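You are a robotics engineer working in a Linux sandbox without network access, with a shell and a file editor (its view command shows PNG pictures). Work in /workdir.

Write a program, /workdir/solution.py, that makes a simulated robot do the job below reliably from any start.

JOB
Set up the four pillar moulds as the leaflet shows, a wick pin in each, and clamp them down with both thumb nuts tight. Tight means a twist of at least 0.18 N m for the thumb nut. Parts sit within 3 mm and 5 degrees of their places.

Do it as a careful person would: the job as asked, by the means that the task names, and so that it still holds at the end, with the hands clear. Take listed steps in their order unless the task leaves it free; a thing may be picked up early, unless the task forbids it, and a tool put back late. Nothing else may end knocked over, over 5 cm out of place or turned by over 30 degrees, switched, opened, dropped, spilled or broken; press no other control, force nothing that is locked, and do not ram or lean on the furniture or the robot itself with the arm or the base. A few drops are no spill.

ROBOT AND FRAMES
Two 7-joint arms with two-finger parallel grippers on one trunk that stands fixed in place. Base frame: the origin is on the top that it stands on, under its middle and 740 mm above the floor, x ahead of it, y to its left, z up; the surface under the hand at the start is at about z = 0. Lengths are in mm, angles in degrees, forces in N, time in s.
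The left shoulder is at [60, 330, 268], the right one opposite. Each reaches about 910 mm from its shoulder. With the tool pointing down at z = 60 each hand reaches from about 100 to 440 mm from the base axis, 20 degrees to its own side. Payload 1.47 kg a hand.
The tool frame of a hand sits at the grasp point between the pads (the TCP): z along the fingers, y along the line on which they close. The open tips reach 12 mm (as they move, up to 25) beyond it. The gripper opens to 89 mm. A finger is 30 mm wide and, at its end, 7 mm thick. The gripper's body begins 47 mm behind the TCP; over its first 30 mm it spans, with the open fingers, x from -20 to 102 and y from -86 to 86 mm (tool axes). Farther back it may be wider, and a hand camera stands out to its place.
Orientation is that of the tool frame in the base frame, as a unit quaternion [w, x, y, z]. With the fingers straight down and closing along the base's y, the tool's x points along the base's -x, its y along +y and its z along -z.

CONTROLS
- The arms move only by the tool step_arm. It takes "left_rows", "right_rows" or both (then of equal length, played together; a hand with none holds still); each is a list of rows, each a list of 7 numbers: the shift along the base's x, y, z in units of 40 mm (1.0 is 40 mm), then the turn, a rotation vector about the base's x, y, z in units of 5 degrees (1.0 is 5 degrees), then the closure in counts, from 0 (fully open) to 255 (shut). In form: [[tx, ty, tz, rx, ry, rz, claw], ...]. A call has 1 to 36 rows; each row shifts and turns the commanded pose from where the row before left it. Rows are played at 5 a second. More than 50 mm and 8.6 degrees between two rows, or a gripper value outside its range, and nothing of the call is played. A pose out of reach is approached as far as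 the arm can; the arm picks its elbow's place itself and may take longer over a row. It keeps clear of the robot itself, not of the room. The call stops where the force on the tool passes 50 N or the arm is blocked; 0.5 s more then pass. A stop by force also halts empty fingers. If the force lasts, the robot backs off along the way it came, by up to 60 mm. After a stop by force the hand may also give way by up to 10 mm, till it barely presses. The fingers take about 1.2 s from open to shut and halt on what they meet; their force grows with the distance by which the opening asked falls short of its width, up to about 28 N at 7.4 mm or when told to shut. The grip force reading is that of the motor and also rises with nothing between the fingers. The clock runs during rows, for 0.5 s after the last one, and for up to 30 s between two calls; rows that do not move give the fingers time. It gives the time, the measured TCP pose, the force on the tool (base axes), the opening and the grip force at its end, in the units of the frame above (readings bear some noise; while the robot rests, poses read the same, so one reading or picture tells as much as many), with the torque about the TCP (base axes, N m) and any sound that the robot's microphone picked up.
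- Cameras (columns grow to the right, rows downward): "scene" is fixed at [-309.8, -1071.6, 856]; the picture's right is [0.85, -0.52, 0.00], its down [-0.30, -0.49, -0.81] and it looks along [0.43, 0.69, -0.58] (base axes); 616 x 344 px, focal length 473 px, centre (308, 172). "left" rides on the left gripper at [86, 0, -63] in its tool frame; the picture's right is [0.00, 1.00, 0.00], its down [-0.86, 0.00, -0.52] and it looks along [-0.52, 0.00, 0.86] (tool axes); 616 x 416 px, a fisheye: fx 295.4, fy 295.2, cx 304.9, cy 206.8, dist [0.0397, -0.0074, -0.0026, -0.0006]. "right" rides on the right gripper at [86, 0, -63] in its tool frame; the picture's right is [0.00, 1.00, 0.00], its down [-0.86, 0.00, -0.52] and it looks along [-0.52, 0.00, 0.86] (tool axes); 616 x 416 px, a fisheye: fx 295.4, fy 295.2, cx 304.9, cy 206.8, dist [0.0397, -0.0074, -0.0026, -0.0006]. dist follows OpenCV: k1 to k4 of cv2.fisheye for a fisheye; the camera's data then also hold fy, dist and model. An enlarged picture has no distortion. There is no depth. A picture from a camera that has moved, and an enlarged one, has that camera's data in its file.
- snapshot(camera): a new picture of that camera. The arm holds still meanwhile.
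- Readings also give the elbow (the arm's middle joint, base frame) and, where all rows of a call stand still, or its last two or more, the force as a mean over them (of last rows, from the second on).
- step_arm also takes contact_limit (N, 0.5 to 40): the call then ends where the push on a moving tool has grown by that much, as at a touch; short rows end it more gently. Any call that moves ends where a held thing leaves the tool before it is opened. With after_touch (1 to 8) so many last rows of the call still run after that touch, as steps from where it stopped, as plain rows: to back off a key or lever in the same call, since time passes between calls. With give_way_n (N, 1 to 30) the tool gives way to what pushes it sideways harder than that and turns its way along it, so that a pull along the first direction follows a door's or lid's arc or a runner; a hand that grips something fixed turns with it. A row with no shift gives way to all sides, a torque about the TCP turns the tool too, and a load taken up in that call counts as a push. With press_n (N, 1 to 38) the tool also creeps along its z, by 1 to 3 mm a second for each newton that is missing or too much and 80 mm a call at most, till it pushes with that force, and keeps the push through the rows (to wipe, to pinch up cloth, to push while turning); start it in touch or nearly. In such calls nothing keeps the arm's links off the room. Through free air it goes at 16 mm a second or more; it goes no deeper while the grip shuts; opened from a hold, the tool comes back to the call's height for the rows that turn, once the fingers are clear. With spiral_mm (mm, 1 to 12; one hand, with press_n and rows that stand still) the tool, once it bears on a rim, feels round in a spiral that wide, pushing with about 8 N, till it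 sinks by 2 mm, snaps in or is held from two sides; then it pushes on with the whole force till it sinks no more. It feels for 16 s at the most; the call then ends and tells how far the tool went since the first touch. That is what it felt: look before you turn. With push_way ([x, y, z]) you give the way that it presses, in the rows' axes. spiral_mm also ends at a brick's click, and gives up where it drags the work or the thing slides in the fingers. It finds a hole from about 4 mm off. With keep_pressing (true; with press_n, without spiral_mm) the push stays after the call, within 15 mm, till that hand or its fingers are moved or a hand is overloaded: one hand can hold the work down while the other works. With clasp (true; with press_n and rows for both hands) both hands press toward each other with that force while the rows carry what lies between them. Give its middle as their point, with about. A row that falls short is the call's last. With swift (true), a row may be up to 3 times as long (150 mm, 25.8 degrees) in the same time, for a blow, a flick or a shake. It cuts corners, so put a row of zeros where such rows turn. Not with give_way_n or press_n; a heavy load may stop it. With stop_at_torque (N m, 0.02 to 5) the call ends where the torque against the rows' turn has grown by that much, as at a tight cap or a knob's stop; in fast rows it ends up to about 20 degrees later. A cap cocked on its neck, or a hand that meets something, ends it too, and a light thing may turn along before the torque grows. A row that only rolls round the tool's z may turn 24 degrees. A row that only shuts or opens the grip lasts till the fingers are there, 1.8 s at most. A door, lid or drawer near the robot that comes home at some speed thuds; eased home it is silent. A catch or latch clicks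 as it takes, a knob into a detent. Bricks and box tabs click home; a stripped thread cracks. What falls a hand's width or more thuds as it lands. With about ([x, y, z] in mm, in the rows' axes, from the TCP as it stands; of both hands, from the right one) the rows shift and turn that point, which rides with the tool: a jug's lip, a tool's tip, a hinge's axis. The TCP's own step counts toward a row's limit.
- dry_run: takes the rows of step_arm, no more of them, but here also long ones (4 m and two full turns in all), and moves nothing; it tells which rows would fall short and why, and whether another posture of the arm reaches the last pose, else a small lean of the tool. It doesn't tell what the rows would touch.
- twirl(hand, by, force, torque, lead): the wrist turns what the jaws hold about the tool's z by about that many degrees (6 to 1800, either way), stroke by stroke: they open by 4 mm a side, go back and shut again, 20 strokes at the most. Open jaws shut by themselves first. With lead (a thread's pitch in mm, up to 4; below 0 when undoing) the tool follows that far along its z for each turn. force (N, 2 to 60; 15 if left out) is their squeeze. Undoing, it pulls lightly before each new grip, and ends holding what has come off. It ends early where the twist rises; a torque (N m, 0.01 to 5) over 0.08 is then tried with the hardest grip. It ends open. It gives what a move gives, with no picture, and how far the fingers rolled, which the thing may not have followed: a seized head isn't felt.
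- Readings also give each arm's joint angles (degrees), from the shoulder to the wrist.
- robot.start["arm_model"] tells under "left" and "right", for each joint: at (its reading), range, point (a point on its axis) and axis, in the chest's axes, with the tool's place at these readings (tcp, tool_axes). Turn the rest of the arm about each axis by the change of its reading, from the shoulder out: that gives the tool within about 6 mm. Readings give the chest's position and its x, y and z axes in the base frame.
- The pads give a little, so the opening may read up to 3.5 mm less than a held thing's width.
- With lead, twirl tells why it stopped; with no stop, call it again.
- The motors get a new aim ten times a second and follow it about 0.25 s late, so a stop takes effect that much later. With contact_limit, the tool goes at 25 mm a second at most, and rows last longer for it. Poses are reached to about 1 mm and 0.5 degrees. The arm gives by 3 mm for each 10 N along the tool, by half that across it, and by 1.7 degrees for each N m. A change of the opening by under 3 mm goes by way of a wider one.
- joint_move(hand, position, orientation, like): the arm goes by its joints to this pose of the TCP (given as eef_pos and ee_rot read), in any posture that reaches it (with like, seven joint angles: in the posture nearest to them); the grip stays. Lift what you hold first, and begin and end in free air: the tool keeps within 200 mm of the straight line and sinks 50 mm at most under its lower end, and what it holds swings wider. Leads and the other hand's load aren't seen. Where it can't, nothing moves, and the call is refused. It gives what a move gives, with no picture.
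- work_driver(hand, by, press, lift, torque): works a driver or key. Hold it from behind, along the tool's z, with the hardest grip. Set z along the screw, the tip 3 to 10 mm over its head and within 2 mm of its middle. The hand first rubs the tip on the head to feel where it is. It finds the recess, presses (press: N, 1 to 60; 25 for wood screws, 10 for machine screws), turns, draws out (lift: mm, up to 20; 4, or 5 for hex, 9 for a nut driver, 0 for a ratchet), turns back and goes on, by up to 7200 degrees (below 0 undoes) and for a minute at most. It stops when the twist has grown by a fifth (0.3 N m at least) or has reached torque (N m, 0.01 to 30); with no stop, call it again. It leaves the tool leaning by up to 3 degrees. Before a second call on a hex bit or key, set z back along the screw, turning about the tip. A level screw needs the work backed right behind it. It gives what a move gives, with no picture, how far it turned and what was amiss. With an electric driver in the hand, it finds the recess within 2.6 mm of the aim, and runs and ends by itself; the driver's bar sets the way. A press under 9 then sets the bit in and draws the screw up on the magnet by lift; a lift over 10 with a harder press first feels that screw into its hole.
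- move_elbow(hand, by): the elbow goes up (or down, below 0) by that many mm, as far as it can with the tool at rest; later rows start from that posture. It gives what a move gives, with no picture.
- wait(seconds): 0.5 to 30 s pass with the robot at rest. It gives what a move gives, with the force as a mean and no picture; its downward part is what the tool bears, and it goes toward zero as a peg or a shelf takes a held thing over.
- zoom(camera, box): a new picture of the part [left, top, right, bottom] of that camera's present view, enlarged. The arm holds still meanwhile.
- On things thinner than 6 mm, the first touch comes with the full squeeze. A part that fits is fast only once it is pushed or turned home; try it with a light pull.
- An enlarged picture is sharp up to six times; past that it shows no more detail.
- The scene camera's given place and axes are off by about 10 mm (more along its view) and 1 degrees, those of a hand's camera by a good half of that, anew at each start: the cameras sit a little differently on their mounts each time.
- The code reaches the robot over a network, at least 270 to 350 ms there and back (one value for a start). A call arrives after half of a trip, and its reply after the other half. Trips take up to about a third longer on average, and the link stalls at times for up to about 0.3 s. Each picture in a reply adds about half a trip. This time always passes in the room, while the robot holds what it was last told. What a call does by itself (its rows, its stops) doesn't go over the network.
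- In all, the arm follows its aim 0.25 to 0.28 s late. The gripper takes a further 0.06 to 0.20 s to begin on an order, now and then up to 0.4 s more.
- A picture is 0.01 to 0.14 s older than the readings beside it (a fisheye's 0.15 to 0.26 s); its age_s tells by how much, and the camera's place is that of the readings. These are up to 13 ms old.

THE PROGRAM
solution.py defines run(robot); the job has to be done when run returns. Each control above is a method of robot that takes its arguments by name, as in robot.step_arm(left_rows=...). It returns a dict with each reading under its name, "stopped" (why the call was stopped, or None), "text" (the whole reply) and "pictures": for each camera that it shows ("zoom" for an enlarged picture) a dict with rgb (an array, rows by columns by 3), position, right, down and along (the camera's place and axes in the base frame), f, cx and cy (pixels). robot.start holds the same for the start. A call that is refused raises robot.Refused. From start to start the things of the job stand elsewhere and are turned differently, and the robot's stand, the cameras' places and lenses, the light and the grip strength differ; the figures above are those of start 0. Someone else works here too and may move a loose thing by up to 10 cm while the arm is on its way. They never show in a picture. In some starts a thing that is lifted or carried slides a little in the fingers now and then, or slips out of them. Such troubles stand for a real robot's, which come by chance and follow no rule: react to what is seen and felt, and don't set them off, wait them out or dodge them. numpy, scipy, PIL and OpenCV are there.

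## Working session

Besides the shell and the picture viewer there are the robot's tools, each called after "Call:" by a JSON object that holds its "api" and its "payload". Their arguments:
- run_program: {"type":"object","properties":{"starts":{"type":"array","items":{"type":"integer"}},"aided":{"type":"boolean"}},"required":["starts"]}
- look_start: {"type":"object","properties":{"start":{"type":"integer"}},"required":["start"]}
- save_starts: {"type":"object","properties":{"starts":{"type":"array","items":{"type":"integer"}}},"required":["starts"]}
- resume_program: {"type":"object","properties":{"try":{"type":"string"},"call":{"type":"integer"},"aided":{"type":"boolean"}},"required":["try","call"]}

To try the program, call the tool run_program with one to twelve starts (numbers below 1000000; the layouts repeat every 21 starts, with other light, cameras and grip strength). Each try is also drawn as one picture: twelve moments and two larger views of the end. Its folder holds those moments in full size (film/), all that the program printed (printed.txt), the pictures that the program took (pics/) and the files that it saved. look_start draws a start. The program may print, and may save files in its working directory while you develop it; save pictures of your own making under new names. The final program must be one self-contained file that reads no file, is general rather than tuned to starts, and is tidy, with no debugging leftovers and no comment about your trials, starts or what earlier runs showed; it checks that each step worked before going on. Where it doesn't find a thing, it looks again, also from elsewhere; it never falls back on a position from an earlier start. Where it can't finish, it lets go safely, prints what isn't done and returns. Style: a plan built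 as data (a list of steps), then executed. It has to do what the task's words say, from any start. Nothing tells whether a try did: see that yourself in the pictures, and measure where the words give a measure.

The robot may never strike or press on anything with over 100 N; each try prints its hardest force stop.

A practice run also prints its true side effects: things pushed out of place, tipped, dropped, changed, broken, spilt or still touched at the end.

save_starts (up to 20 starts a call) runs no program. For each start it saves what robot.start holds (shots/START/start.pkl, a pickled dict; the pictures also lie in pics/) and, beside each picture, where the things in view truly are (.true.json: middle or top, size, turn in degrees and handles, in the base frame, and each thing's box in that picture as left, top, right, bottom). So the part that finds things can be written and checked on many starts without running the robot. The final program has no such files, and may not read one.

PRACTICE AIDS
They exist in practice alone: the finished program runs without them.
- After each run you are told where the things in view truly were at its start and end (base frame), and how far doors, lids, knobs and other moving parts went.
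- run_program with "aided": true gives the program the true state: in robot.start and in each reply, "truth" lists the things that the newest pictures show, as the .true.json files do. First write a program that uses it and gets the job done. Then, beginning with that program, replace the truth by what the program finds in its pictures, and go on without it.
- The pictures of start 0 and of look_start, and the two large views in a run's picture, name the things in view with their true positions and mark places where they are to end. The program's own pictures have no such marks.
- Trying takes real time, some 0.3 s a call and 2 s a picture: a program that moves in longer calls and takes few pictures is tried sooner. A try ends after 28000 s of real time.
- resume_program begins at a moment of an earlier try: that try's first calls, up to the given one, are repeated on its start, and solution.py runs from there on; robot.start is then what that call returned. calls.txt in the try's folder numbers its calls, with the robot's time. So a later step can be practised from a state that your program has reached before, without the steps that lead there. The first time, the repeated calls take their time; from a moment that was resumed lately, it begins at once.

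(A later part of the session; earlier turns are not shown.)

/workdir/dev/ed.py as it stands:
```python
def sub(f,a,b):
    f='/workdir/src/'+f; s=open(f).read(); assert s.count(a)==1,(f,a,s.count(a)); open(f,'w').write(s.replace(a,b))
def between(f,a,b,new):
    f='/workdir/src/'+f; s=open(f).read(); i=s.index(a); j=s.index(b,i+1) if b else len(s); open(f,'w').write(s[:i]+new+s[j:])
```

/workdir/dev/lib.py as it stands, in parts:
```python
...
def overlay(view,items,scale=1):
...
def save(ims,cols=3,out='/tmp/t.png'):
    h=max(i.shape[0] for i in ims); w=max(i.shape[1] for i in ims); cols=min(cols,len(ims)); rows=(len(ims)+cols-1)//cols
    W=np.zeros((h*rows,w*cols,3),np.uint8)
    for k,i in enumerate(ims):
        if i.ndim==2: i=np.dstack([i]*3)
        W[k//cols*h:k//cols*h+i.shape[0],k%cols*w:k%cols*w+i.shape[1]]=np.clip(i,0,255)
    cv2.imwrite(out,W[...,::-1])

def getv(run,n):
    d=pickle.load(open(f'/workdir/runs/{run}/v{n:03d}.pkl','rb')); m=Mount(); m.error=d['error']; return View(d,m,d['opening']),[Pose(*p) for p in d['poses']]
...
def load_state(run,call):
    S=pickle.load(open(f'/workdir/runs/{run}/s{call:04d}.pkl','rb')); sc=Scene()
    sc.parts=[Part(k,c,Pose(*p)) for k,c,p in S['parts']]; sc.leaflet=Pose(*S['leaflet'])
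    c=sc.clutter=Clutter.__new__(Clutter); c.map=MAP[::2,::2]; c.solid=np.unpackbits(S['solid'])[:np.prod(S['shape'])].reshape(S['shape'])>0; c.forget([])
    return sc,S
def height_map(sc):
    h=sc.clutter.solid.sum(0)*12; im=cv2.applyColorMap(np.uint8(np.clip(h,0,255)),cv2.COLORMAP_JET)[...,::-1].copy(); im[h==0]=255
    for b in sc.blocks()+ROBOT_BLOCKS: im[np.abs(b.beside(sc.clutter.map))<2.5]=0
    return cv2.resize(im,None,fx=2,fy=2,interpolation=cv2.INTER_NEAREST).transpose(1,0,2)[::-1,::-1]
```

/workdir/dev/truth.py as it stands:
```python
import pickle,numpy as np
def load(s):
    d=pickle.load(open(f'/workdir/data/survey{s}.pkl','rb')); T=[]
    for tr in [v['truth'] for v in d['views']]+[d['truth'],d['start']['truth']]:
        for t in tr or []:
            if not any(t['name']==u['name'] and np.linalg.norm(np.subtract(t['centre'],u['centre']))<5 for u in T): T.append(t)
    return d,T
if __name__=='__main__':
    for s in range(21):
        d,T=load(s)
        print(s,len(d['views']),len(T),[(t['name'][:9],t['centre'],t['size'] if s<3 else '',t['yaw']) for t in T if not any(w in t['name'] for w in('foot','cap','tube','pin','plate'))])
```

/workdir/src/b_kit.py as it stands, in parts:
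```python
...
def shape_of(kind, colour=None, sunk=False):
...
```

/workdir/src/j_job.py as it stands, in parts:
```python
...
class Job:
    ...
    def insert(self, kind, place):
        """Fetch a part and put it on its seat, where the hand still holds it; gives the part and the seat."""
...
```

Call:
{"api": "run_program", "payload": {"starts": [42,1,24,25,26,27,29,30,32,33,34,35]}}

```text
start 42: the program ran to its end; ended at 1423 s after 613 calls; force stops 0; side effects: none; picture: runs/020_start42/film.png
truly, at the start (base frame, mm): mould base plate middle [339.0, -93.0, 70.0], turned -94.0 degrees; red mould foot middle [330.0, 151.0, 10.0], turned 29.0 degrees; wick pin middle [387.0, -320.0, 50.0], turned -115.0 degrees; widest mould tube middle [207.0, -9.0, 45.0], turned -134.0 degrees; red centring cap middle [270.0, -345.0, 7.0], turned -76.0 degrees; yellow mould foot middle [81.0, 74.0, 10.0], turned -163.0 degrees; wick pin middle [324.0, -435.0, 50.0], turned -62.0 degrees; wide mould tube middle [617.0, 164.0, 45.0], turned 18.0 degrees; yellow centring cap middle [108.0, -14.0, 7.0], turned 128.0 degrees; green mould foot middle [39.0, -122.0, 10.0], turned -9.0 degrees; wick pin middle [357.0, -393.0, 50.0], turned -94.0 degrees; slim mould tube middle [302.0, 283.0, 45.0], turned 84.0 degrees; green centring cap middle [489.0, -492.0, 7.0], turned -104.0 degrees; blue mould foot middle [87.0, 190.0, 10.0], turned -133.0 degrees; wick pin middle [433.0, -428.0, 50.0], turned -112.0 degrees; slimmest mould tube middle [500.0, 80.0, 45.0], turned 27.0 degrees
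truly, at the end (base frame, mm): mould base plate middle [338.0, -93.0, 70.0], turned -93.0 degrees; red mould foot middle [344.0, 7.0, 20.0], turned 17.0 degrees; wick pin middle [344.0, 6.0, 65.0], turned -59.0 degrees; widest mould tube middle [344.0, 6.0, 65.0], turned -148.0 degrees; red centring cap middle [344.0, 7.0, 109.0], turned -39.0 degrees; yellow mould foot middle [340.0, -67.0, 20.0], turned 114.0 degrees; wide mould tube middle [340.0, -67.0, 65.0], turned 75.0 degrees; yellow centring cap middle [340.0, -67.0, 109.0], turned 114.0 degrees; green mould foot middle [336.0, -135.0, 20.0], turned 27.0 degrees; slim mould tube middle [336.0, -135.0, 65.0], turned 41.0 degrees; green centring cap middle [336.0, -136.0, 109.0], turned -48.0 degrees; blue mould foot middle [331.0, -196.0, 20.0], turned 45.0 degrees; slimmest mould tube middle [331.0, -196.0, 65.0], turned -7.0 degrees; blue centring cap middle [331.0, -197.0, 109.0], turned -180.0 degrees; clamp bar middle [338.0, -92.0, 123.0], turned -93.0 degrees; thumb nut middle [346.0, 57.0, 139.0], turned -16.0 degrees
tighten the nut at the red end: the nut is not where it was
The moulds are set up and clamped.

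start 1: the program ran to its end; ended at 1268 s after 643 calls; force stops 0; side effects: none; picture: runs/020_start1/film.png
truly, at the start (base frame, mm): mould base plate middle [394.0, 106.0, 70.0], turned -96.0 degrees; red mould foot middle [454.0, 351.0, 10.0], turned 176.0 degrees; wick pin middle [389.0, -92.0, 50.0], turned -90.0 degrees; widest mould tube middle [526.0, 352.0, 45.0], turned -85.0 degrees; red centring cap middle [292.0, -189.0, 7.0], turned -53.0 degrees; yellow mould foot middle [213.0, 351.0, 10.0], turned -87.0 degrees; wick pin middle [424.0, -184.0, 50.0], turned -59.0 degrees; wide mould tube middle [426.0, 457.0, 45.0], turned -36.0 degrees; yellow centring cap middle [276.0, 113.0, 7.0], turned -71.0 degrees; green mould foot middle [366.0, 348.0, 10.0], turned -36.0 degrees; wick pin middle [503.0, -122.0, 50.0], turned -119.0 degrees; slim mould tube middle [70.0, 227.0, 45.0], turned 177.0 degrees; green centring cap middle [262.0, 16.0, 7.0], turned -146.0 degrees; blue mould foot middle [351.0, 453.0, 10.0], turned -27.0 degrees; wick pin middle [511.0, -178.0, 50.0], turned -61.0 degrees; slimmest mould tube middle [236.0, 184.0, 45.0], turned 78.0 degrees
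truly, at the end (base frame, mm): mould base plate middle [392.0, 106.0, 70.0], turned -97.0 degrees; red mould foot middle [405.0, 204.0, 20.0], turned 180.0 degrees; widest mould tube middle [404.0, 204.0, 65.0], turned -142.0 degrees; red centring cap middle [404.0, 203.0, 109.0], turned -16.0 degrees; yellow mould foot middle [395.0, 131.0, 20.0], turned -180.0 degrees; wick pin middle [405.0, 205.0, 65.0], turned -17.0 degrees; wide mould tube middle [395.0, 131.0, 65.0], turned -83.0 degrees; yellow centring cap middle [394.0, 131.0, 109.0], turned -59.0 degrees; green mould foot middle [387.0, 63.0, 20.0], turned -92.0 degrees; wick pin middle [395.0, 130.0, 65.0], turned -114.0 degrees; slim mould tube middle [387.0, 63.0, 65.0], turned -160.0 degrees; green centring cap middle [387.0, 63.0, 109.0], turned -122.0 degrees; blue mould foot middle [380.0, 3.0, 20.0], turned -113.0 degrees; slimmest mould tube middle [379.0, 2.0, 65.0], turned 68.0 degrees; blue centring cap middle [379.0, 2.0, 109.0], turned -3.0 degrees; clamp bar middle [391.0, 106.0, 123.0], turned -97.0 degrees
set in the foot of the green mould: the green foot is not where it was
tighten the nut at the blue end: the nut is not where it was
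screw on the nut at the blue end: the fingers cannot get at the nut
screw on the nut at the blue end: the fingers cannot get at the nut
screw on the nut at the blue end: the fingers cannot get at the nut
screw on the nut at the blue end: the fingers cannot get at the nut
screw on the nut at the blue end: the fingers cannot get at the nut
screw on the nut at the blue end: the fingers cannot get at the nut
Stopped: could not screw on the nut at the blue end. Not done: screw on the nut at the blue end.

start 24: the program ran to its end; ended at 1379 s after 612 calls; force stops 0; side effects: none; picture: runs/020_start24/film.png
truly, at the start (base frame, mm): mould base plate middle [376.0, 73.0, 70.0], turned -89.0 degrees; red mould foot middle [207.0, 17.0, 10.0], turned -176.0 degrees; wick pin middle [421.0, -171.0, 50.0], turned -61.0 degrees; widest mould tube middle [151.0, 415.0, 45.0], turned -29.0 degrees; red centring cap middle [327.0, -222.0, 7.0], turned -97.0 degrees; yellow mould foot middle [230.0, 130.0, 10.0], turned -98.0 degrees; wick pin middle [392.0, -277.0, 50.0], turned -73.0 degrees; wide mould tube middle [279.0, 433.0, 45.0], turned 142.0 degrees; yellow centring cap middle [391.0, -380.0, 7.0], turned -137.0 degrees; green mould foot middle [54.0, 221.0, 10.0], turned 81.0 degrees; wick pin middle [500.0, -152.0, 50.0], turned -59.0 degrees; slim mould tube middle [328.0, 327.0, 45.0], turned 17.0 degrees; green centring cap middle [595.0, -343.0, 7.0], turned -109.0 degrees; blue mould foot middle [403.0, 316.0, 10.0], turned 3.0 degrees; wick pin middle [458.0, -308.0, 50.0], turned -72.0 degrees; slimmest mould tube middle [415.0, 384.0, 45.0], turned -7.0 degrees
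truly, at the end (base frame, mm): mould base plate middle [376.0, 73.0, 70.0], turned -89.0 degrees; red mould foot middle [373.0, 174.0, 20.0], turned 165.0 degrees; widest mould tube middle [373.0, 174.0, 65.0], turned -168.0 degrees; red centring cap middle [374.0, 174.0, 109.0], turned -65.0 degrees; yellow mould foot middle [375.0, 100.0, 20.0], turned -125.0 degrees; wide mould tube middle [376.0, 101.0, 65.0], turned 84.0 degrees; yellow centring cap middle [376.0, 100.0, 109.0], turned -65.0 degrees; green mould foot middle [377.0, 32.0, 20.0], turned 44.0 degrees; slim mould tube middle [377.0, 32.0, 65.0], turned -31.0 degrees; green centring cap middle [377.0, 33.0, 109.0], turned -58.0 degrees; blue mould foot middle [378.0, -31.0, 20.0], turned 154.0 degrees; slimmest mould tube middle [379.0, -30.0, 65.0], turned -56.0 degrees; blue centring cap middle [379.0, -30.0, 109.0], turned -105.0 degrees; clamp bar middle [375.0, 73.0, 123.0], turned -89.0 degrees; thumb nut middle [372.0, 223.0, 139.0], turned -134.0 degrees; thumb nut middle [379.0, -77.0, 138.0], turned -170.0 degrees
The moulds are set up and clamped.

start 25: the program ran to its end; ended at 302 s after 151 calls; force stops 0; side effects: none; picture: runs/020_start25/film.png
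truly, at the start (base frame, mm): mould base plate middle [319.0, 65.0, 70.0], turned -90.0 degrees; red mould foot middle [333.0, 333.0, 10.0], turned -95.0 degrees; wick pin middle [367.0, -161.0, 50.0], turned -96.0 degrees; red centring cap middle [404.0, -343.0, 7.0], turned 35.0 degrees; yellow mould foot middle [229.0, 308.0, 10.0], turned 151.0 degrees; wick pin middle [284.0, -216.0, 50.0], turned -55.0 degrees; wide mould tube middle [321.0, 431.0, 45.0], turned 136.0 degrees; yellow centring cap middle [320.0, -352.0, 7.0], turned 178.0 degrees; green mould foot middle [72.0, 230.0, 10.0], turned 140.0 degrees; wick pin middle [463.0, -115.0, 50.0], turned -83.0 degrees; slim mould tube middle [207.0, 27.0, 45.0], turned 73.0 degrees; green centring cap middle [427.0, -229.0, 7.0], turned 40.0 degrees; blue mould foot middle [408.0, 357.0, 10.0], turned -24.0 degrees; wick pin middle [333.0, -284.0, 50.0], turned -62.0 degrees; slimmest mould tube middle [264.0, -263.0, 45.0], turned 173.0 degrees; blue centring cap middle [142.0, -221.0, 7.0], turned -33.0 degrees
truly, at the end (base frame, mm): mould base plate middle [319.0, 65.0, 70.0], turned -90.0 degrees; red mould foot middle [318.0, 165.0, 20.0], turned -105.0 degrees; wick pin middle [367.0, -161.0, 50.0], turned -96.0 degrees; widest mould tube middle [163.0, 448.0, 45.0], turned -32.0 degrees; red centring cap middle [404.0, -343.0, 7.0], turned 35.0 degrees; yellow mould foot middle [319.0, 91.0, 20.0], turned 106.0 degrees; wide mould tube middle [321.0, 431.0, 45.0], turned 136.0 degrees; yellow centring cap middle [320.0, -352.0, 7.0], turned 178.0 degrees; green mould foot middle [72.0, 230.0, 10.0], turned 140.0 degrees; wick pin middle [463.0, -115.0, 50.0], turned -83.0 degrees; slim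 mould tube middle [207.0, 27.0, 45.0], turned 73.0 degrees; green centring cap middle [427.0, -229.0, 7.0], turned 40.0 degrees; blue mould foot middle [408.0, 357.0, 10.0], turned -24.0 degrees; wick pin middle [333.0, -284.0, 50.0], turned -62.0 degrees; slimmest mould tube middle [264.0, -263.0, 45.0], turned 173.0 degrees; blue centring cap middle [142.0, -221.0, 7.0], turned -33.0 degrees
set in the foot of the yellow mould: the yellow foot is not where it was
set in the foot of the green mould: the fingers cannot get at the green foot
set in the foot of the green mould: the fingers cannot get at the green foot
set in the foot of the green mould: the fingers cannot get at the green foot
set in the foot of the green mould: the fingers cannot get at the green foot
set in the foot of the green mould: the fingers cannot get at the green foot
set in the foot of the green mould: the fingers cannot get at the green foot
Stopped: could not set in the foot of the green mould. Not done: set in the foot of the green mould.

start 26: the program ran to its end; ended at 311 s after 150 calls; force stops 0; side effects: none; picture: runs/020_start26/film.png
truly, at the start (base frame, mm): mould base plate middle [341.0, 174.0, 70.0], turned -89.0 degrees; red mould foot middle [306.0, 388.0, 10.0], turned -82.0 degrees; wick pin middle [380.0, -49.0, 50.0], turned -83.0 degrees; widest mould tube middle [216.0, 356.0, 45.0], turned -129.0 degrees; red centring cap middle [63.0, -91.0, 7.0], turned 160.0 degrees; yellow mould foot middle [133.0, 437.0, 10.0], turned 167.0 degrees; wick pin middle [357.0, -184.0, 50.0], turned -112.0 degrees; wide mould tube middle [389.0, 433.0, 45.0], turned -121.0 degrees; yellow centring cap middle [522.0, -193.0, 7.0], turned -77.0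 degrees; green mould foot middle [182.0, 232.0, 10.0], turned -76.0 degrees; wick pin middle [425.0, -91.0, 50.0], turned -58.0 degrees; slim mould tube middle [469.0, 461.0, 45.0], turned -127.0 degrees; green centring cap middle [167.0, 65.0, 7.0], turned -68.0 degrees; blue mould foot middle [309.0, 479.0, 10.0], turned -160.0 degrees; wick pin middle [413.0, -144.0, 50.0], turned -67.0 degrees; slimmest mould tube middle [228.0, 147.0, 45.0], turned 106.0 degrees
truly, at the end (base frame, mm): mould base plate middle [341.0, 174.0, 70.0], turned -89.0 degrees; red mould foot middle [306.0, 388.0, 10.0], turned -82.0 degrees; wick pin middle [380.0, -49.0, 50.0], turned -83.0 degrees; widest mould tube middle [216.0, 356.0, 45.0], turned -129.0 degrees; red centring cap middle [63.0, -91.0, 7.0], turned 160.0 degrees; yellow mould foot middle [133.0, 437.0, 10.0], turned 167.0 degrees; wick pin middle [357.0, -184.0, 50.0], turned -112.0 degrees; wide mould tube middle [389.0, 433.0, 45.0], turned -121.0 degrees; yellow centring cap middle [522.0, -193.0, 7.0], turned -77.0 degrees; green mould foot middle [182.0, 232.0, 10.0], turned -76.0 degrees; wick pin middle [425.0, -91.0, 50.0], turned -58.0 degrees; slim mould tube middle [469.0, 461.0, 45.0], turned -127.0 degrees; green centring cap middle [167.0, 65.0, 7.0], turned -68.0 degrees; blue mould foot middle [309.0, 479.0, 10.0], turned -160.0 degrees; wick pin middle [413.0, -144.0, 50.0], turned -67.0 degrees; slimmest mould tube middle [228.0, 147.0, 45.0], turned 106.0 degrees
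Stopped: not found: plate. Not done: set in the foot of the red mould.

start 27: the program ran to its end; ended at 1053 s after 542 calls; force stops 0; side effects: none; picture: runs/020_start27/film.png
truly, at the start (base frame, mm): mould base plate middle [389.0, 192.0, 70.0], turned -95.0 degrees; red mould foot middle [247.0, 152.0, 10.0], turned 6.0 degrees; wick pin middle [388.0, -112.0, 50.0], turned -64.0 degrees; widest mould tube middle [537.0, 394.0, 45.0], turned -65.0 degrees; red centring cap middle [420.0, -259.0, 7.0], turned -60.0 degrees; yellow mould foot middle [326.0, 544.0, 10.0], turned -114.0 degrees; wick pin middle [335.0, -41.0, 50.0], turned -126.0 degrees; wide mould tube middle [661.0, 446.0, 45.0], turned -28.0 degrees; yellow centring cap middle [119.0, 4.0, 7.0], turned -163.0 degrees; green mould foot middle [499.0, 500.0, 10.0], turned 172.0 degrees; wick pin middle [455.0, -136.0, 50.0], turned -122.0 degrees; slim mould tube middle [415.0, 421.0, 45.0], turned 58.0 degrees; green centring cap middle [247.0, -242.0, 7.0], turned 144.0 degrees; blue mould foot middle [248.0, 330.0, 10.0], turned 85.0 degrees; wick pin middle [495.0, -189.0, 50.0], turned -98.0 degrees; slimmest mould tube middle [325.0, 457.0, 45.0], turned -112.0 degrees
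truly, at the end (base frame, mm): mould base plate middle [388.0, 192.0, 70.0], turned -95.0 degrees; red mould foot middle [397.0, 291.0, 20.0], turned 1.0 degrees; widest mould tube middle [397.0, 291.0, 65.0], turned -80.0 degrees; red centring cap middle [397.0, 291.0, 109.0], turned -7.0 degrees; yellow mould foot middle [391.0, 218.0, 20.0], turned -99.0 degrees; wide mould tube middle [390.0, 219.0, 65.0], turned -64.0 degrees; yellow centring cap middle [391.0, 219.0, 109.0], turned -106.0 degrees; green mould foot middle [384.0, 149.0, 20.0], turned -163.0 degrees; slim mould tube middle [384.0, 150.0, 65.0], turned 4.0 degrees; green centring cap middle [384.0, 149.0, 109.0], turned -162.0 degrees; blue mould foot middle [378.0, 89.0, 20.0], turned 76.0 degrees; slimmest mould tube middle [378.0, 89.0, 65.0], turned -177.0 degrees; blue centring cap middle [378.0, 89.0, 109.0], turned 83.0 degrees; clamp bar middle [389.0, 192.0, 123.0], turned -95.0 degrees; thumb nut middle [660.0, 368.0, 9.0], turned 23.0 degrees; thumb nut middle [401.0, 341.0, 138.0], turned 140.0 degrees
screw on the nut at the blue end: the fingers cannot get at the nut
screw on the nut at the blue end: the fingers cannot get at the nut
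screw on the nut at the blue end: the fingers cannot get at the nut
screw on the nut at the blue end: the fingers cannot get at the nut
screw on the nut at the blue end: the fingers cannot get at the nut
screw on the nut at the blue end: the fingers cannot get at the nut
Stopped: could not screw on the nut at the blue end. Not done: screw on the nut at the blue end.

start 29: the program ran to its end; ended at 1513 s after 706 calls; force stops 0; side effects: none; picture: runs/020_start29/film.png
truly, at the start (base frame, mm): mould base plate middle [247.0, 138.0, 70.0], turned 180.0 degrees; red mould foot middle [412.0, -98.0, 10.0], turned -78.0 degrees; wick pin middle [372.0, -265.0, 50.0], turned -101.0 degrees; widest mould tube middle [445.0, 238.0, 45.0], turned -72.0 degrees; red centring cap middle [408.0, -391.0, 7.0], turned -106.0 degrees; yellow mould foot middle [324.0, 336.0, 10.0], turned -82.0 degrees; wick pin middle [430.0, -271.0, 50.0], turned -107.0 degrees; wide mould tube middle [438.0, 412.0, 45.0], turned 80.0 degrees; yellow centring cap middle [316.0, -104.0, 7.0], turned 93.0 degrees; green mould foot middle [513.0, 377.0, 10.0], turned 60.0 degrees; wick pin middle [506.0, -128.0, 50.0], turned -60.0 degrees; slim mould tube middle [300.0, 241.0, 45.0], turned -5.0 degrees; green centring cap middle [227.0, -248.0, 7.0], turned -30.0 degrees; blue mould foot middle [364.0, 230.0, 10.0], turned 16.0 degrees; wick pin middle [432.0, -225.0, 50.0], turned -109.0 degrees; slimmest mould tube middle [183.0, 246.0, 45.0], turned -3.0 degrees
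truly, at the end (base frame, mm): mould base plate middle [244.0, 140.0, 70.0], turned 179.0 degrees; red mould foot middle [344.0, 139.0, 20.0], turned -148.0 degrees; widest mould tube middle [345.0, 138.0, 65.0], turned -92.0 degrees; red centring cap middle [344.0, 139.0, 109.0], turned -46.0 degrees; yellow mould foot middle [269.0, 140.0, 20.0], turned -121.0 degrees; wide mould tube middle [269.0, 140.0, 65.0], turned 8.0 degrees; yellow centring cap middle [268.0, 141.0, 109.0], turned 123.0 degrees; green mould foot middle [202.0, 140.0, 20.0], turned 92.0 degrees; wick pin middle [345.0, 139.0, 65.0], turned -62.0 degrees; slim mould tube middle [202.0, 140.0, 65.0], turned -56.0 degrees; green centring cap middle [202.0, 140.0, 109.0], turned -21.0 degrees; blue mould foot middle [140.0, 142.0, 20.0], turned 33.0 degrees; slimmest mould tube middle [140.0, 143.0, 65.0], turned 136.0 degrees; blue centring cap middle [140.0, 143.0, 109.0], turned -164.0 degrees; clamp bar middle [243.0, 140.0, 123.0], turned 179.0 degrees; thumb nut middle [394.0, 138.0, 139.0], turned 126.0 degrees
set in the foot of the blue mould: the left arm did not get through (stopped in row 21 (left hand): the held thing left the tool; the commanded pose is now the measured one)
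set in the cap of the blue mould: the blue cap is not where it was
screw on the nut at the blue end: the right arm did not get through (None)
run down the nut at the blue end: the nut is not where it was
screw on the nut at the blue end: the fingers cannot get at the nut
screw on the nut at the blue end: the fingers cannot get at the nut
screw on the nut at the blue end: the fingers cannot get at the nut
screw on the nut at the blue end: the fingers cannot get at the nut
screw on the nut at the blue end: the fingers cannot get at the nut
Stopped: could not screw on the nut at the blue end. Not done: screw on the nut at the blue end.

start 30: the program ran to its end; ended at 1415 s after 627 calls; force stops 0; side effects: none; picture: runs/020_start30/film.png
truly, at the start (base frame, mm): mould base plate middle [325.0, 89.0, 70.0], turned -95.0 degrees; red mould foot middle [212.0, 136.0, 10.0], turned -93.0 degrees; wick pin middle [364.0, -147.0, 50.0], turned -89.0 degrees; widest mould tube middle [530.0, 342.0, 45.0], turned 157.0 degrees; red centring cap middle [101.0, -133.0, 7.0], turned -39.0 degrees; yellow mould foot middle [331.0, 351.0, 10.0], turned 108.0 degrees; wick pin middle [406.0, -171.0, 50.0], turned -88.0 degrees; wide mould tube middle [389.0, 435.0, 45.0], turned 78.0 degrees; yellow centring cap middle [210.0, 55.0, 7.0], turned 98.0 degrees; green mould foot middle [112.0, 512.0, 10.0], turned -95.0 degrees; wick pin middle [451.0, -112.0, 50.0], turned -73.0 degrees; slim mould tube middle [245.0, 431.0, 45.0], turned -103.0 degrees; green centring cap middle [100.0, -227.0, 7.0], turned -23.0 degrees; blue mould foot middle [148.0, 280.0, 10.0], turned -96.0 degrees; wick pin middle [530.0, -206.0, 50.0], turned -98.0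 degrees; slimmest mould tube middle [364.0, 510.0, 45.0], turned -102.0 degrees
truly, at the end (base frame, mm): mould base plate middle [325.0, 89.0, 70.0], turned -95.0 degrees; red mould foot middle [335.0, 189.0, 20.0], turned -99.0 degrees; widest mould tube middle [334.0, 188.0, 65.0], turned 141.0 degrees; red centring cap middle [334.0, 188.0, 109.0], turned 20.0 degrees; yellow mould foot middle [328.0, 115.0, 20.0], turned 63.0 degrees; wide mould tube middle [328.0, 115.0, 65.0], turned 20.0 degrees; yellow centring cap middle [328.0, 115.0, 109.0], turned 132.0 degrees; green mould foot middle [322.0, 47.0, 20.0], turned 127.0 degrees; slim mould tube middle [322.0, 47.0, 65.0], turned -177.0 degrees; green centring cap middle [322.0, 47.0, 109.0], turned -17.0 degrees; blue mould foot middle [315.0, -15.0, 20.0], turned -119.0 degrees; slimmest mould tube middle [315.0, -14.0, 65.0], turned 123.0 degrees; blue centring cap middle [315.0, -15.0, 109.0], turned -36.0 degrees; clamp bar middle [325.0, 90.0, 123.0], turned -95.0 degrees; thumb nut middle [339.0, 239.0, 139.0], turned -150.0 degrees; thumb nut middle [311.0, -60.0, 138.0], turned -98.0 degrees
The moulds are set up and clamped.

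start 32: the program ran to its end; ended at 1306 s after 691 calls; force stops 0; side effects: none; picture: runs/020_start32/film.png
truly, at the start (base frame, mm): mould base plate middle [303.0, -13.0, 70.0], turned -89.0 degrees; red mould foot middle [171.0, 232.0, 10.0], turned 98.0 degrees; wick pin middle [326.0, -264.0, 50.0], turned -68.0 degrees; widest mould tube middle [401.0, 211.0, 45.0], turned -152.0 degrees; red centring cap middle [260.0, -281.0, 7.0], turned -83.0 degrees; wick pin middle [410.0, -180.0, 50.0], turned -113.0 degrees; wide mould tube middle [321.0, 309.0, 45.0], turned 76.0 degrees; yellow centring cap middle [243.0, -388.0, 7.0], turned -141.0 degrees; green mould foot middle [262.0, 417.0, 10.0], turned -118.0 degrees; wick pin middle [386.0, -249.0, 50.0], turned -81.0 degrees; slim mould tube middle [154.0, 419.0, 45.0], turned -27.0 degrees; green centring cap middle [522.0, -369.0, 7.0], turned 68.0 degrees; blue mould foot middle [528.0, 275.0, 10.0], turned -167.0 degrees; wick pin middle [483.0, -285.0, 50.0], turned -81.0 degrees; slimmest mould tube middle [286.0, 212.0, 45.0], turned -169.0 degrees; blue centring cap middle [368.0, -363.0, 7.0], turned -10.0 degrees
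truly, at the end (base frame, mm): mould base plate middle [302.0, -11.0, 70.0], turned -89.0 degrees; red mould foot middle [301.0, 89.0, 20.0], turned 131.0 degrees; wick pin middle [300.0, 89.0, 66.0], turned -47.0 degrees; widest mould tube middle [301.0, 89.0, 66.0], turned -141.0 degrees; red centring cap middle [300.0, 88.0, 109.0], turned -23.0 degrees; yellow mould foot middle [303.0, 15.0, 20.0], turned 39.0 degrees; wide mould tube middle [303.0, 15.0, 65.0], turned 37.0 degrees; yellow centring cap middle [303.0, 15.0, 109.0], turned -72.0 degrees; green mould foot middle [304.0, -54.0, 20.0], turned -77.0 degrees; slim mould tube middle [304.0, -55.0, 65.0], turned -126.0 degrees; green centring cap middle [304.0, -55.0, 109.0], turned 120.0 degrees; blue mould foot middle [305.0, -116.0, 20.0], turned 131.0 degrees; slimmest mould tube middle [305.0, -116.0, 65.0], turned 150.0 degrees; blue centring cap middle [306.0, -117.0, 109.0], turned 31.0 degrees; clamp bar middle [303.0, -12.0, 123.0], turned -89.0 degrees; thumb nut middle [300.0, 139.0, 140.0], turned 16.0 degrees
set in the foot of the red mould: the red foot is not where it was
run down the nut at the red end: the nut is not where it was
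run down the nut at the red end: the nut is not where it was
run down the nut at the red end: the nut is not where it was
run down the nut at the red end: the nut is not where it was
run down the nut at the red end: the nut is not where it was
run down the nut at the red end: the nut is not where it was
Stopped: could not run down the nut at the red end. Not done: run down the nut at the red end.

start 33: the program ran to its end; ended at 849 s after 447 calls; force stops 0; side effects: none; picture: runs/020_start33/film.png
truly, at the start (base frame, mm): mould base plate middle [399.0, 123.0, 70.0], turned -92.0 degrees; red mould foot middle [631.0, 345.0, 10.0], turned 93.0 degrees; wick pin middle [402.0, -78.0, 50.0], turned -88.0 degrees; widest mould tube middle [602.0, 468.0, 45.0], turned 164.0 degrees; red centring cap middle [192.0, -179.0, 7.0], turned 59.0 degrees; yellow mould foot middle [160.0, 423.0, 10.0], turned -171.0 degrees; wick pin middle [471.0, -99.0, 50.0], turned -115.0 degrees; wide mould tube middle [390.0, 462.0, 45.0], turned -161.0 degrees; yellow centring cap middle [234.0, -272.0, 7.0], turned 7.0 degrees; green mould foot middle [307.0, 347.0, 10.0], turned 111.0 degrees; wick pin middle [474.0, -182.0, 50.0], turned -82.0 degrees; slim mould tube middle [310.0, 443.0, 45.0], turned -81.0 degrees; green centring cap middle [564.0, -210.0, 7.0], turned 108.0 degrees; blue mould foot middle [85.0, 167.0, 10.0], turned -16.0 degrees; wick pin middle [442.0, -259.0, 50.0], turned -67.0 degrees; slimmest mould tube middle [256.0, 23.0, 45.0], turned -11.0 degrees
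truly, at the end (base frame, mm): mould base plate middle [399.0, 123.0, 70.0], turned -92.0 degrees; red mould foot middle [403.0, 223.0, 20.0], turned -9.0 degrees; wick pin middle [449.0, 193.0, 18.0], turned -68.0 degrees; widest mould tube middle [602.0, 468.0, 45.0], turned 164.0 degrees; red centring cap middle [192.0, -179.0, 7.0], turned 59.0 degrees; yellow mould foot middle [400.0, 150.0, 20.0], turned 77.0 degrees; wick pin middle [357.0, 194.0, 19.0], turned 55.0 degrees; wide mould tube middle [390.0, 462.0, 45.0], turned -161.0 degrees; yellow centring cap middle [234.0, -272.0, 7.0], turned 7.0 degrees; green mould foot middle [397.0, 82.0, 20.0], turned 59.0 degrees; wick pin middle [403.0, 222.0, 65.0], turned -54.0 degrees; slim mould tube middle [310.0, 443.0, 45.0], turned -81.0 degrees; green centring cap middle [564.0, -210.0, 7.0], turned 108.0 degrees; blue mould foot middle [395.0, 20.0, 20.0], turned 121.0 degrees; wick pin middle [400.0, 150.0, 65.0], turned 109.0 degrees; slimmest mould tube middle [256.0, 23.0, 45.0], turned -11.0 degrees
set in the pin of the yellow mould: the pin is not where it was
set in the pin of the yellow mould: the pin is not where it was
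set in the pin of the yellow mould: the right arm did not get through (None)
set in the pin of the yellow mould: the right arm did not get through (None)
set in the pin of the yellow mould: the right arm did not get through (None)
set in the pin of the yellow mould: the pin is not on its seat
Stopped: could not set in the pin of the yellow mould. Not done: set in the pin of the yellow mould.

start 34: the program ran to its end; ended at 263 s after 115 calls; force stops 0; side effects: none; picture: runs/020_start34/film.png
truly, at the start (base frame, mm): mould base plate middle [328.0, 131.0, 70.0], turned 85.0 degrees; red mould foot middle [283.0, 544.0, 10.0], turned -147.0 degrees; wick pin middle [339.0, -99.0, 50.0], turned -60.0 degrees; widest mould tube middle [314.0, 364.0, 45.0], turned -51.0 degrees; red centring cap middle [291.0, -271.0, 7.0], turned 48.0 degrees; yellow mould foot middle [597.0, 423.0, 10.0], turned 18.0 degrees; wick pin middle [272.0, -94.0, 50.0], turned -63.0 degrees; wide mould tube middle [573.0, 510.0, 45.0], turned 123.0 degrees; yellow centring cap middle [165.0, 84.0, 7.0], turned -158.0 degrees; green mould foot middle [191.0, 168.0, 10.0], turned -117.0 degrees; wick pin middle [349.0, -152.0, 50.0], turned -100.0 degrees; slim mould tube middle [405.0, 440.0, 45.0], turned -110.0 degrees; green centring cap middle [454.0, -149.0, 7.0], turned 96.0 degrees; blue mould foot middle [203.0, 363.0, 10.0], turned -39.0 degrees; wick pin middle [434.0, -63.0, 50.0], turned -99.0 degrees; slimmest mould tube middle [243.0, 437.0, 45.0], turned 11.0 degrees
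truly, at the end (base frame, mm): mould base plate middle [328.0, 131.0, 70.0], turned 85.0 degrees; red mould foot middle [318.0, 32.0, 20.0], turned 117.0 degrees; wick pin middle [339.0, -99.0, 50.0], turned -60.0 degrees; widest mould tube middle [314.0, 364.0, 45.0], turned -51.0 degrees; red centring cap middle [291.0, -271.0, 7.0], turned 48.0 degrees; yellow mould foot middle [597.0, 423.0, 10.0], turned 18.0 degrees; wick pin middle [272.0, -94.0, 50.0], turned -63.0 degrees; wide mould tube middle [573.0, 510.0, 45.0], turned 123.0 degrees; yellow centring cap middle [165.0, 84.0, 7.0], turned -158.0 degrees; green mould foot middle [191.0, 168.0, 10.0], turned -117.0 degrees; wick pin middle [349.0, -152.0, 50.0], turned -100.0 degrees; slim mould tube middle [405.0, 440.0, 45.0], turned -110.0 degrees; green centring cap middle [454.0, -149.0, 7.0], turned 96.0 degrees; blue mould foot middle [203.0, 363.0, 10.0], turned -39.0 degrees; wick pin middle [434.0, -63.0, 50.0], turned -99.0 degrees; slimmest mould tube middle [243.0, 437.0, 45.0], turned 11.0 degrees
set in the foot of the yellow mould: the fingers cannot get at the yellow foot
set in the foot of the yellow mould: the fingers cannot get at the yellow foot
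set in the foot of the yellow mould: the fingers cannot get at the yellow foot
set in the foot of the yellow mould: the fingers cannot get at the yellow foot
set in the foot of the yellow mould: the fingers cannot get at the yellow foot
set in the foot of the yellow mould: the fingers cannot get at the yellow foot
Stopped: could not set in the foot of the yellow mould. Not done: set in the foot of the yellow mould.

start 35: the program ran to its end; ended at 1274 s after 607 calls; force stops 0; side effects: none; picture: runs/020_start35/film.png
truly, at the start (base frame, mm): mould base plate middle [328.0, 174.0, 70.0], turned -88.0 degrees; red mould foot middle [517.0, 527.0, 10.0], turned -176.0 degrees; wick pin middle [277.0, -105.0, 50.0], turned -68.0 degrees; widest mould tube middle [283.0, 457.0, 45.0], turned -125.0 degrees; red centring cap middle [388.0, -301.0, 7.0], turned 126.0 degrees; yellow mould foot middle [84.0, 191.0, 10.0], turned 7.0 degrees; wick pin middle [407.0, -113.0, 50.0], turned -62.0 degrees; wide mould tube middle [208.0, 289.0, 45.0], turned -166.0 degrees; yellow centring cap middle [199.0, 171.0, 7.0], turned -173.0 degrees; green mould foot middle [304.0, 568.0, 10.0], turned 96.0 degrees; wick pin middle [442.0, -30.0, 50.0], turned -58.0 degrees; slim mould tube middle [140.0, 456.0, 45.0], turned 124.0 degrees; green centring cap middle [503.0, -236.0, 7.0], turned 76.0 degrees; blue mould foot middle [186.0, 519.0, 10.0], turned 9.0 degrees; wick pin middle [414.0, -181.0, 50.0], turned -98.0 degrees; slimmest mould tube middle [123.0, 96.0, 45.0], turned -4.0 degrees
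truly, at the end (base frame, mm): mould base plate middle [326.0, 175.0, 70.0], turned -87.0 degrees; red mould foot middle [320.0, 274.0, 20.0], turned 148.0 degrees; widest mould tube middle [320.0, 274.0, 65.0], turned -171.0 degrees; red centring cap middle [320.0, 274.0, 111.0], turned 179.0 degrees; yellow mould foot middle [325.0, 200.0, 20.0], turned 19.0 degrees; wide mould tube middle [325.0, 201.0, 65.0], turned -173.0 degrees; yellow centring cap middle [325.0, 201.0, 109.0], turned 177.0 degrees; green mould foot middle [327.0, 133.0, 20.0], turned 102.0 degrees; slim mould tube middle [327.0, 133.0, 65.0], turned 17.0 degrees; green centring cap middle [327.0, 132.0, 109.0], turned 139.0 degrees; blue mould foot middle [332.0, 71.0, 20.0], turned -27.0 degrees; slimmest mould tube middle [332.0, 71.0, 65.0], turned 19.0 degrees; blue centring cap middle [331.0, 71.0, 109.0], turned 166.0 degrees; clamp bar middle [326.0, 176.0, 131.0], turned -87.0 degrees; thumb nut middle [318.0, 325.0, 137.0], turned 177.0 degrees; thumb nut middle [233.0, 33.0, 9.0], turned 170.0 degrees
run down the nut at the red end: the nut is not where it was
run down the nut at the red end: the nut is not where it was
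run down the nut at the red end: the nut is not where it was
run down the nut at the red end: the nut is not where it was
run down the nut at the red end: the nut is not where it was
run down the nut at the red end: the nut is not where it was
Stopped: could not run down the nut at the red end. Not done: run down the nut at the red end.
```

```bash
cd /workdir
for s in 24 1 32 35; do echo "--- $s"; sed -n '/STEP screw on/,$p' runs/020_start$s/log.txt | grep "^twirl\|^gauge\|^STEP\|^touch\|^TROUBLE\|^found" | cut -c1-130 | sed 's/the twist at the wrist rose to the torque asked for/TORQUE/' | head -$([ $s = 24 ] && echo 40 || echo 16); done
```

```text
--- 24
STEP screw on the nut at the red end call 520 t=900
touch [ 0.01  0.37 -0.28] [-0.1 -0.3  0.4] 
twirl 540 540.0 None None [371.21 223.27 164.21] 44.2 965.3 
gauge 134.12 0.84 [123]
STEP run down the nut at the red end call 540 t=965
twirl 900 900.0 None None [371.31 223.17 160.82] 44.2 1031.9 
gauge 132.11 0.76 [124]
twirl 578.21 578.0 None None [371.01 223.16 160.72] 44.2 1073.7 
gauge 129.75 0.67 [125]
STEP screw on the nut at the blue end call 549 t=1073
touch [ 0.79 -0.23 -0.29] [-0.1 -0.7  0.3] 
twirl 540 540.0 None None [377.5  -76.82 164.12] 43.1 1175.0 
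gauge 134.24 0.43 [133]
STEP run down the nut at the blue end call 583 t=1175
twirl 900 900.0 None None [377.71 -77.22 161.52] 41.1 1237.3 
gauge 131.36 0.45 [134]
twirl 310.44 310.0 None None [377.8  -77.42 161.42] 41.1 1270.4 
gauge 130.39 0.6 [135]
STEP tighten the nut at the blue end call 592 t=1270
twirl 720 472.0 TORQUE None [378.   -77.32 158.22] 41.1 1318.9 
gauge 129.25 0.5 [136]
STEP tighten the nut at the red end call 595 t=1318
gauge 130.68 0.56 [137]
twirl 720 141.0 TORQUE None [371.2  222.88 161.92] 42.9 1347.7 
gauge 130.47 0.86 [138]
STEP tighten the nut at the blue end call 601 t=1347
gauge 130.06 0.89 [139]
twirl 720 1.0 TORQUE None [378.71 -77.32 160.43] 41.2 1368.1 
gauge 129.66 0.64 [140]
--- 1
STEP screw on the nut at the red end call 563 t=913
touch [-0.45  0.24 -0.32] [-0.2 -0.5  0.2] 
twirl 540 540.0 None None [409.74 254.1  165.65] 43.9 975.4 
gauge 134.8 0.59 [125]
STEP run down the nut at the red end call 585 t=975
twirl 900 900.0 None None [409.64 254.39 162.65] 43.9 1041.9 
gauge 132.52 0.59 [126]
twirl 726.14 726.0 None None [409.74 254.99 160.45] 43.9 1097.5 
gauge 130.29 0.68 [127]
STEP screw on the nut at the blue end call 597 t=1097
touch [0.05 0.28 0.5 ] [-0.4  0.6 -0.8] 
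twirl 540 540.0 None None [374.75 -44.11 165.66] 43.5 1152.8 
gauge 133.28 0.62 [132]
STEP run down the nut at the blue end call 616 t=1152
twirl 900 900.0 None None [372.55 -44.01 159.86] 43.3 1219.1 
gauge 129.14 0.49 [133]
--- 32
STEP screw on the nut at the red end call 573 t=987
touch [-0.65 -0.28  0.28] [-0.1 -0.6 -0.3] 
twirl 540 540.0 None None [301.85 137.78 165.2 ] 43.8 1063.0 
gauge 134.4 0.75 [135]
STEP run down the nut at the red end call 595 t=1063
twirl 900 900.0 None None [300.14 138.49 162.41] 43.8 1130.1 
gauge 130.31 0.32 [136]
TROUBLE the nut is not where it was 
STEP run down the nut at the red end call 615 t=1153
gauge 130.12 0.21 [141]
TROUBLE the nut is not where it was 
STEP run down the nut at the red end call 633 t=1188
gauge 139.15 0.23 [146]
TROUBLE the nut is not where it was 
STEP run down the nut at the red end call 651 t=1223
gauge 131.11 0.28 [151]
--- 35
STEP screw on the nut at the red end call 491 t=903
touch [-0.03 -0.1   0.45] [ 0.  -0.3  0.6] 
twirl 540 540.0 None None [320.11 325.61 164.7 ] 43.2 964.6 
gauge 133.77 0.5 [116]
STEP run down the nut at the red end call 513 t=964
twirl 900 900.0 None None [319.61 325.51 162.2 ] 41.2 1029.4 
gauge 130.03 0.39 [117]
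TROUBLE the nut is not where it was 
STEP run down the nut at the red end call 532 t=1032
twirl 900 900.0 None None [319.01 325.51 162.  ] 41.1 1105.7 
gauge 127.68 0.39 [118]
TROUBLE the nut is not where it was 
STEP run down the nut at the red end call 552 t=1108
twirl 900 320.0 it turns too hard, or the strokes slip, at about 0.16 N m None [318.21 325.42 163.1 ] 41.1 1162.2 
gauge 134.78 0.11 [119]
TROUBLE the nut is not where it was 
```

```bash
cd /workdir; python3 - <<'E'
import sys; sys.path.insert(0,'/workdir/dev')
from lib import *
sh=shape_of('nut'); ims=[]
for s,n in ((24,123),(24,134),(24,139),(1,133),(32,136),(32,146),(35,117),(35,118)):
    v,P=getv(f'020_start{s}',n); ims.append(cv2.resize(np.uint8(255*(overlay(v,[(sh,P[0])])/255)**.6),(400,400),interpolation=cv2.INTER_AREA))
save(ims,4)
E
```

```text
(no output)
```

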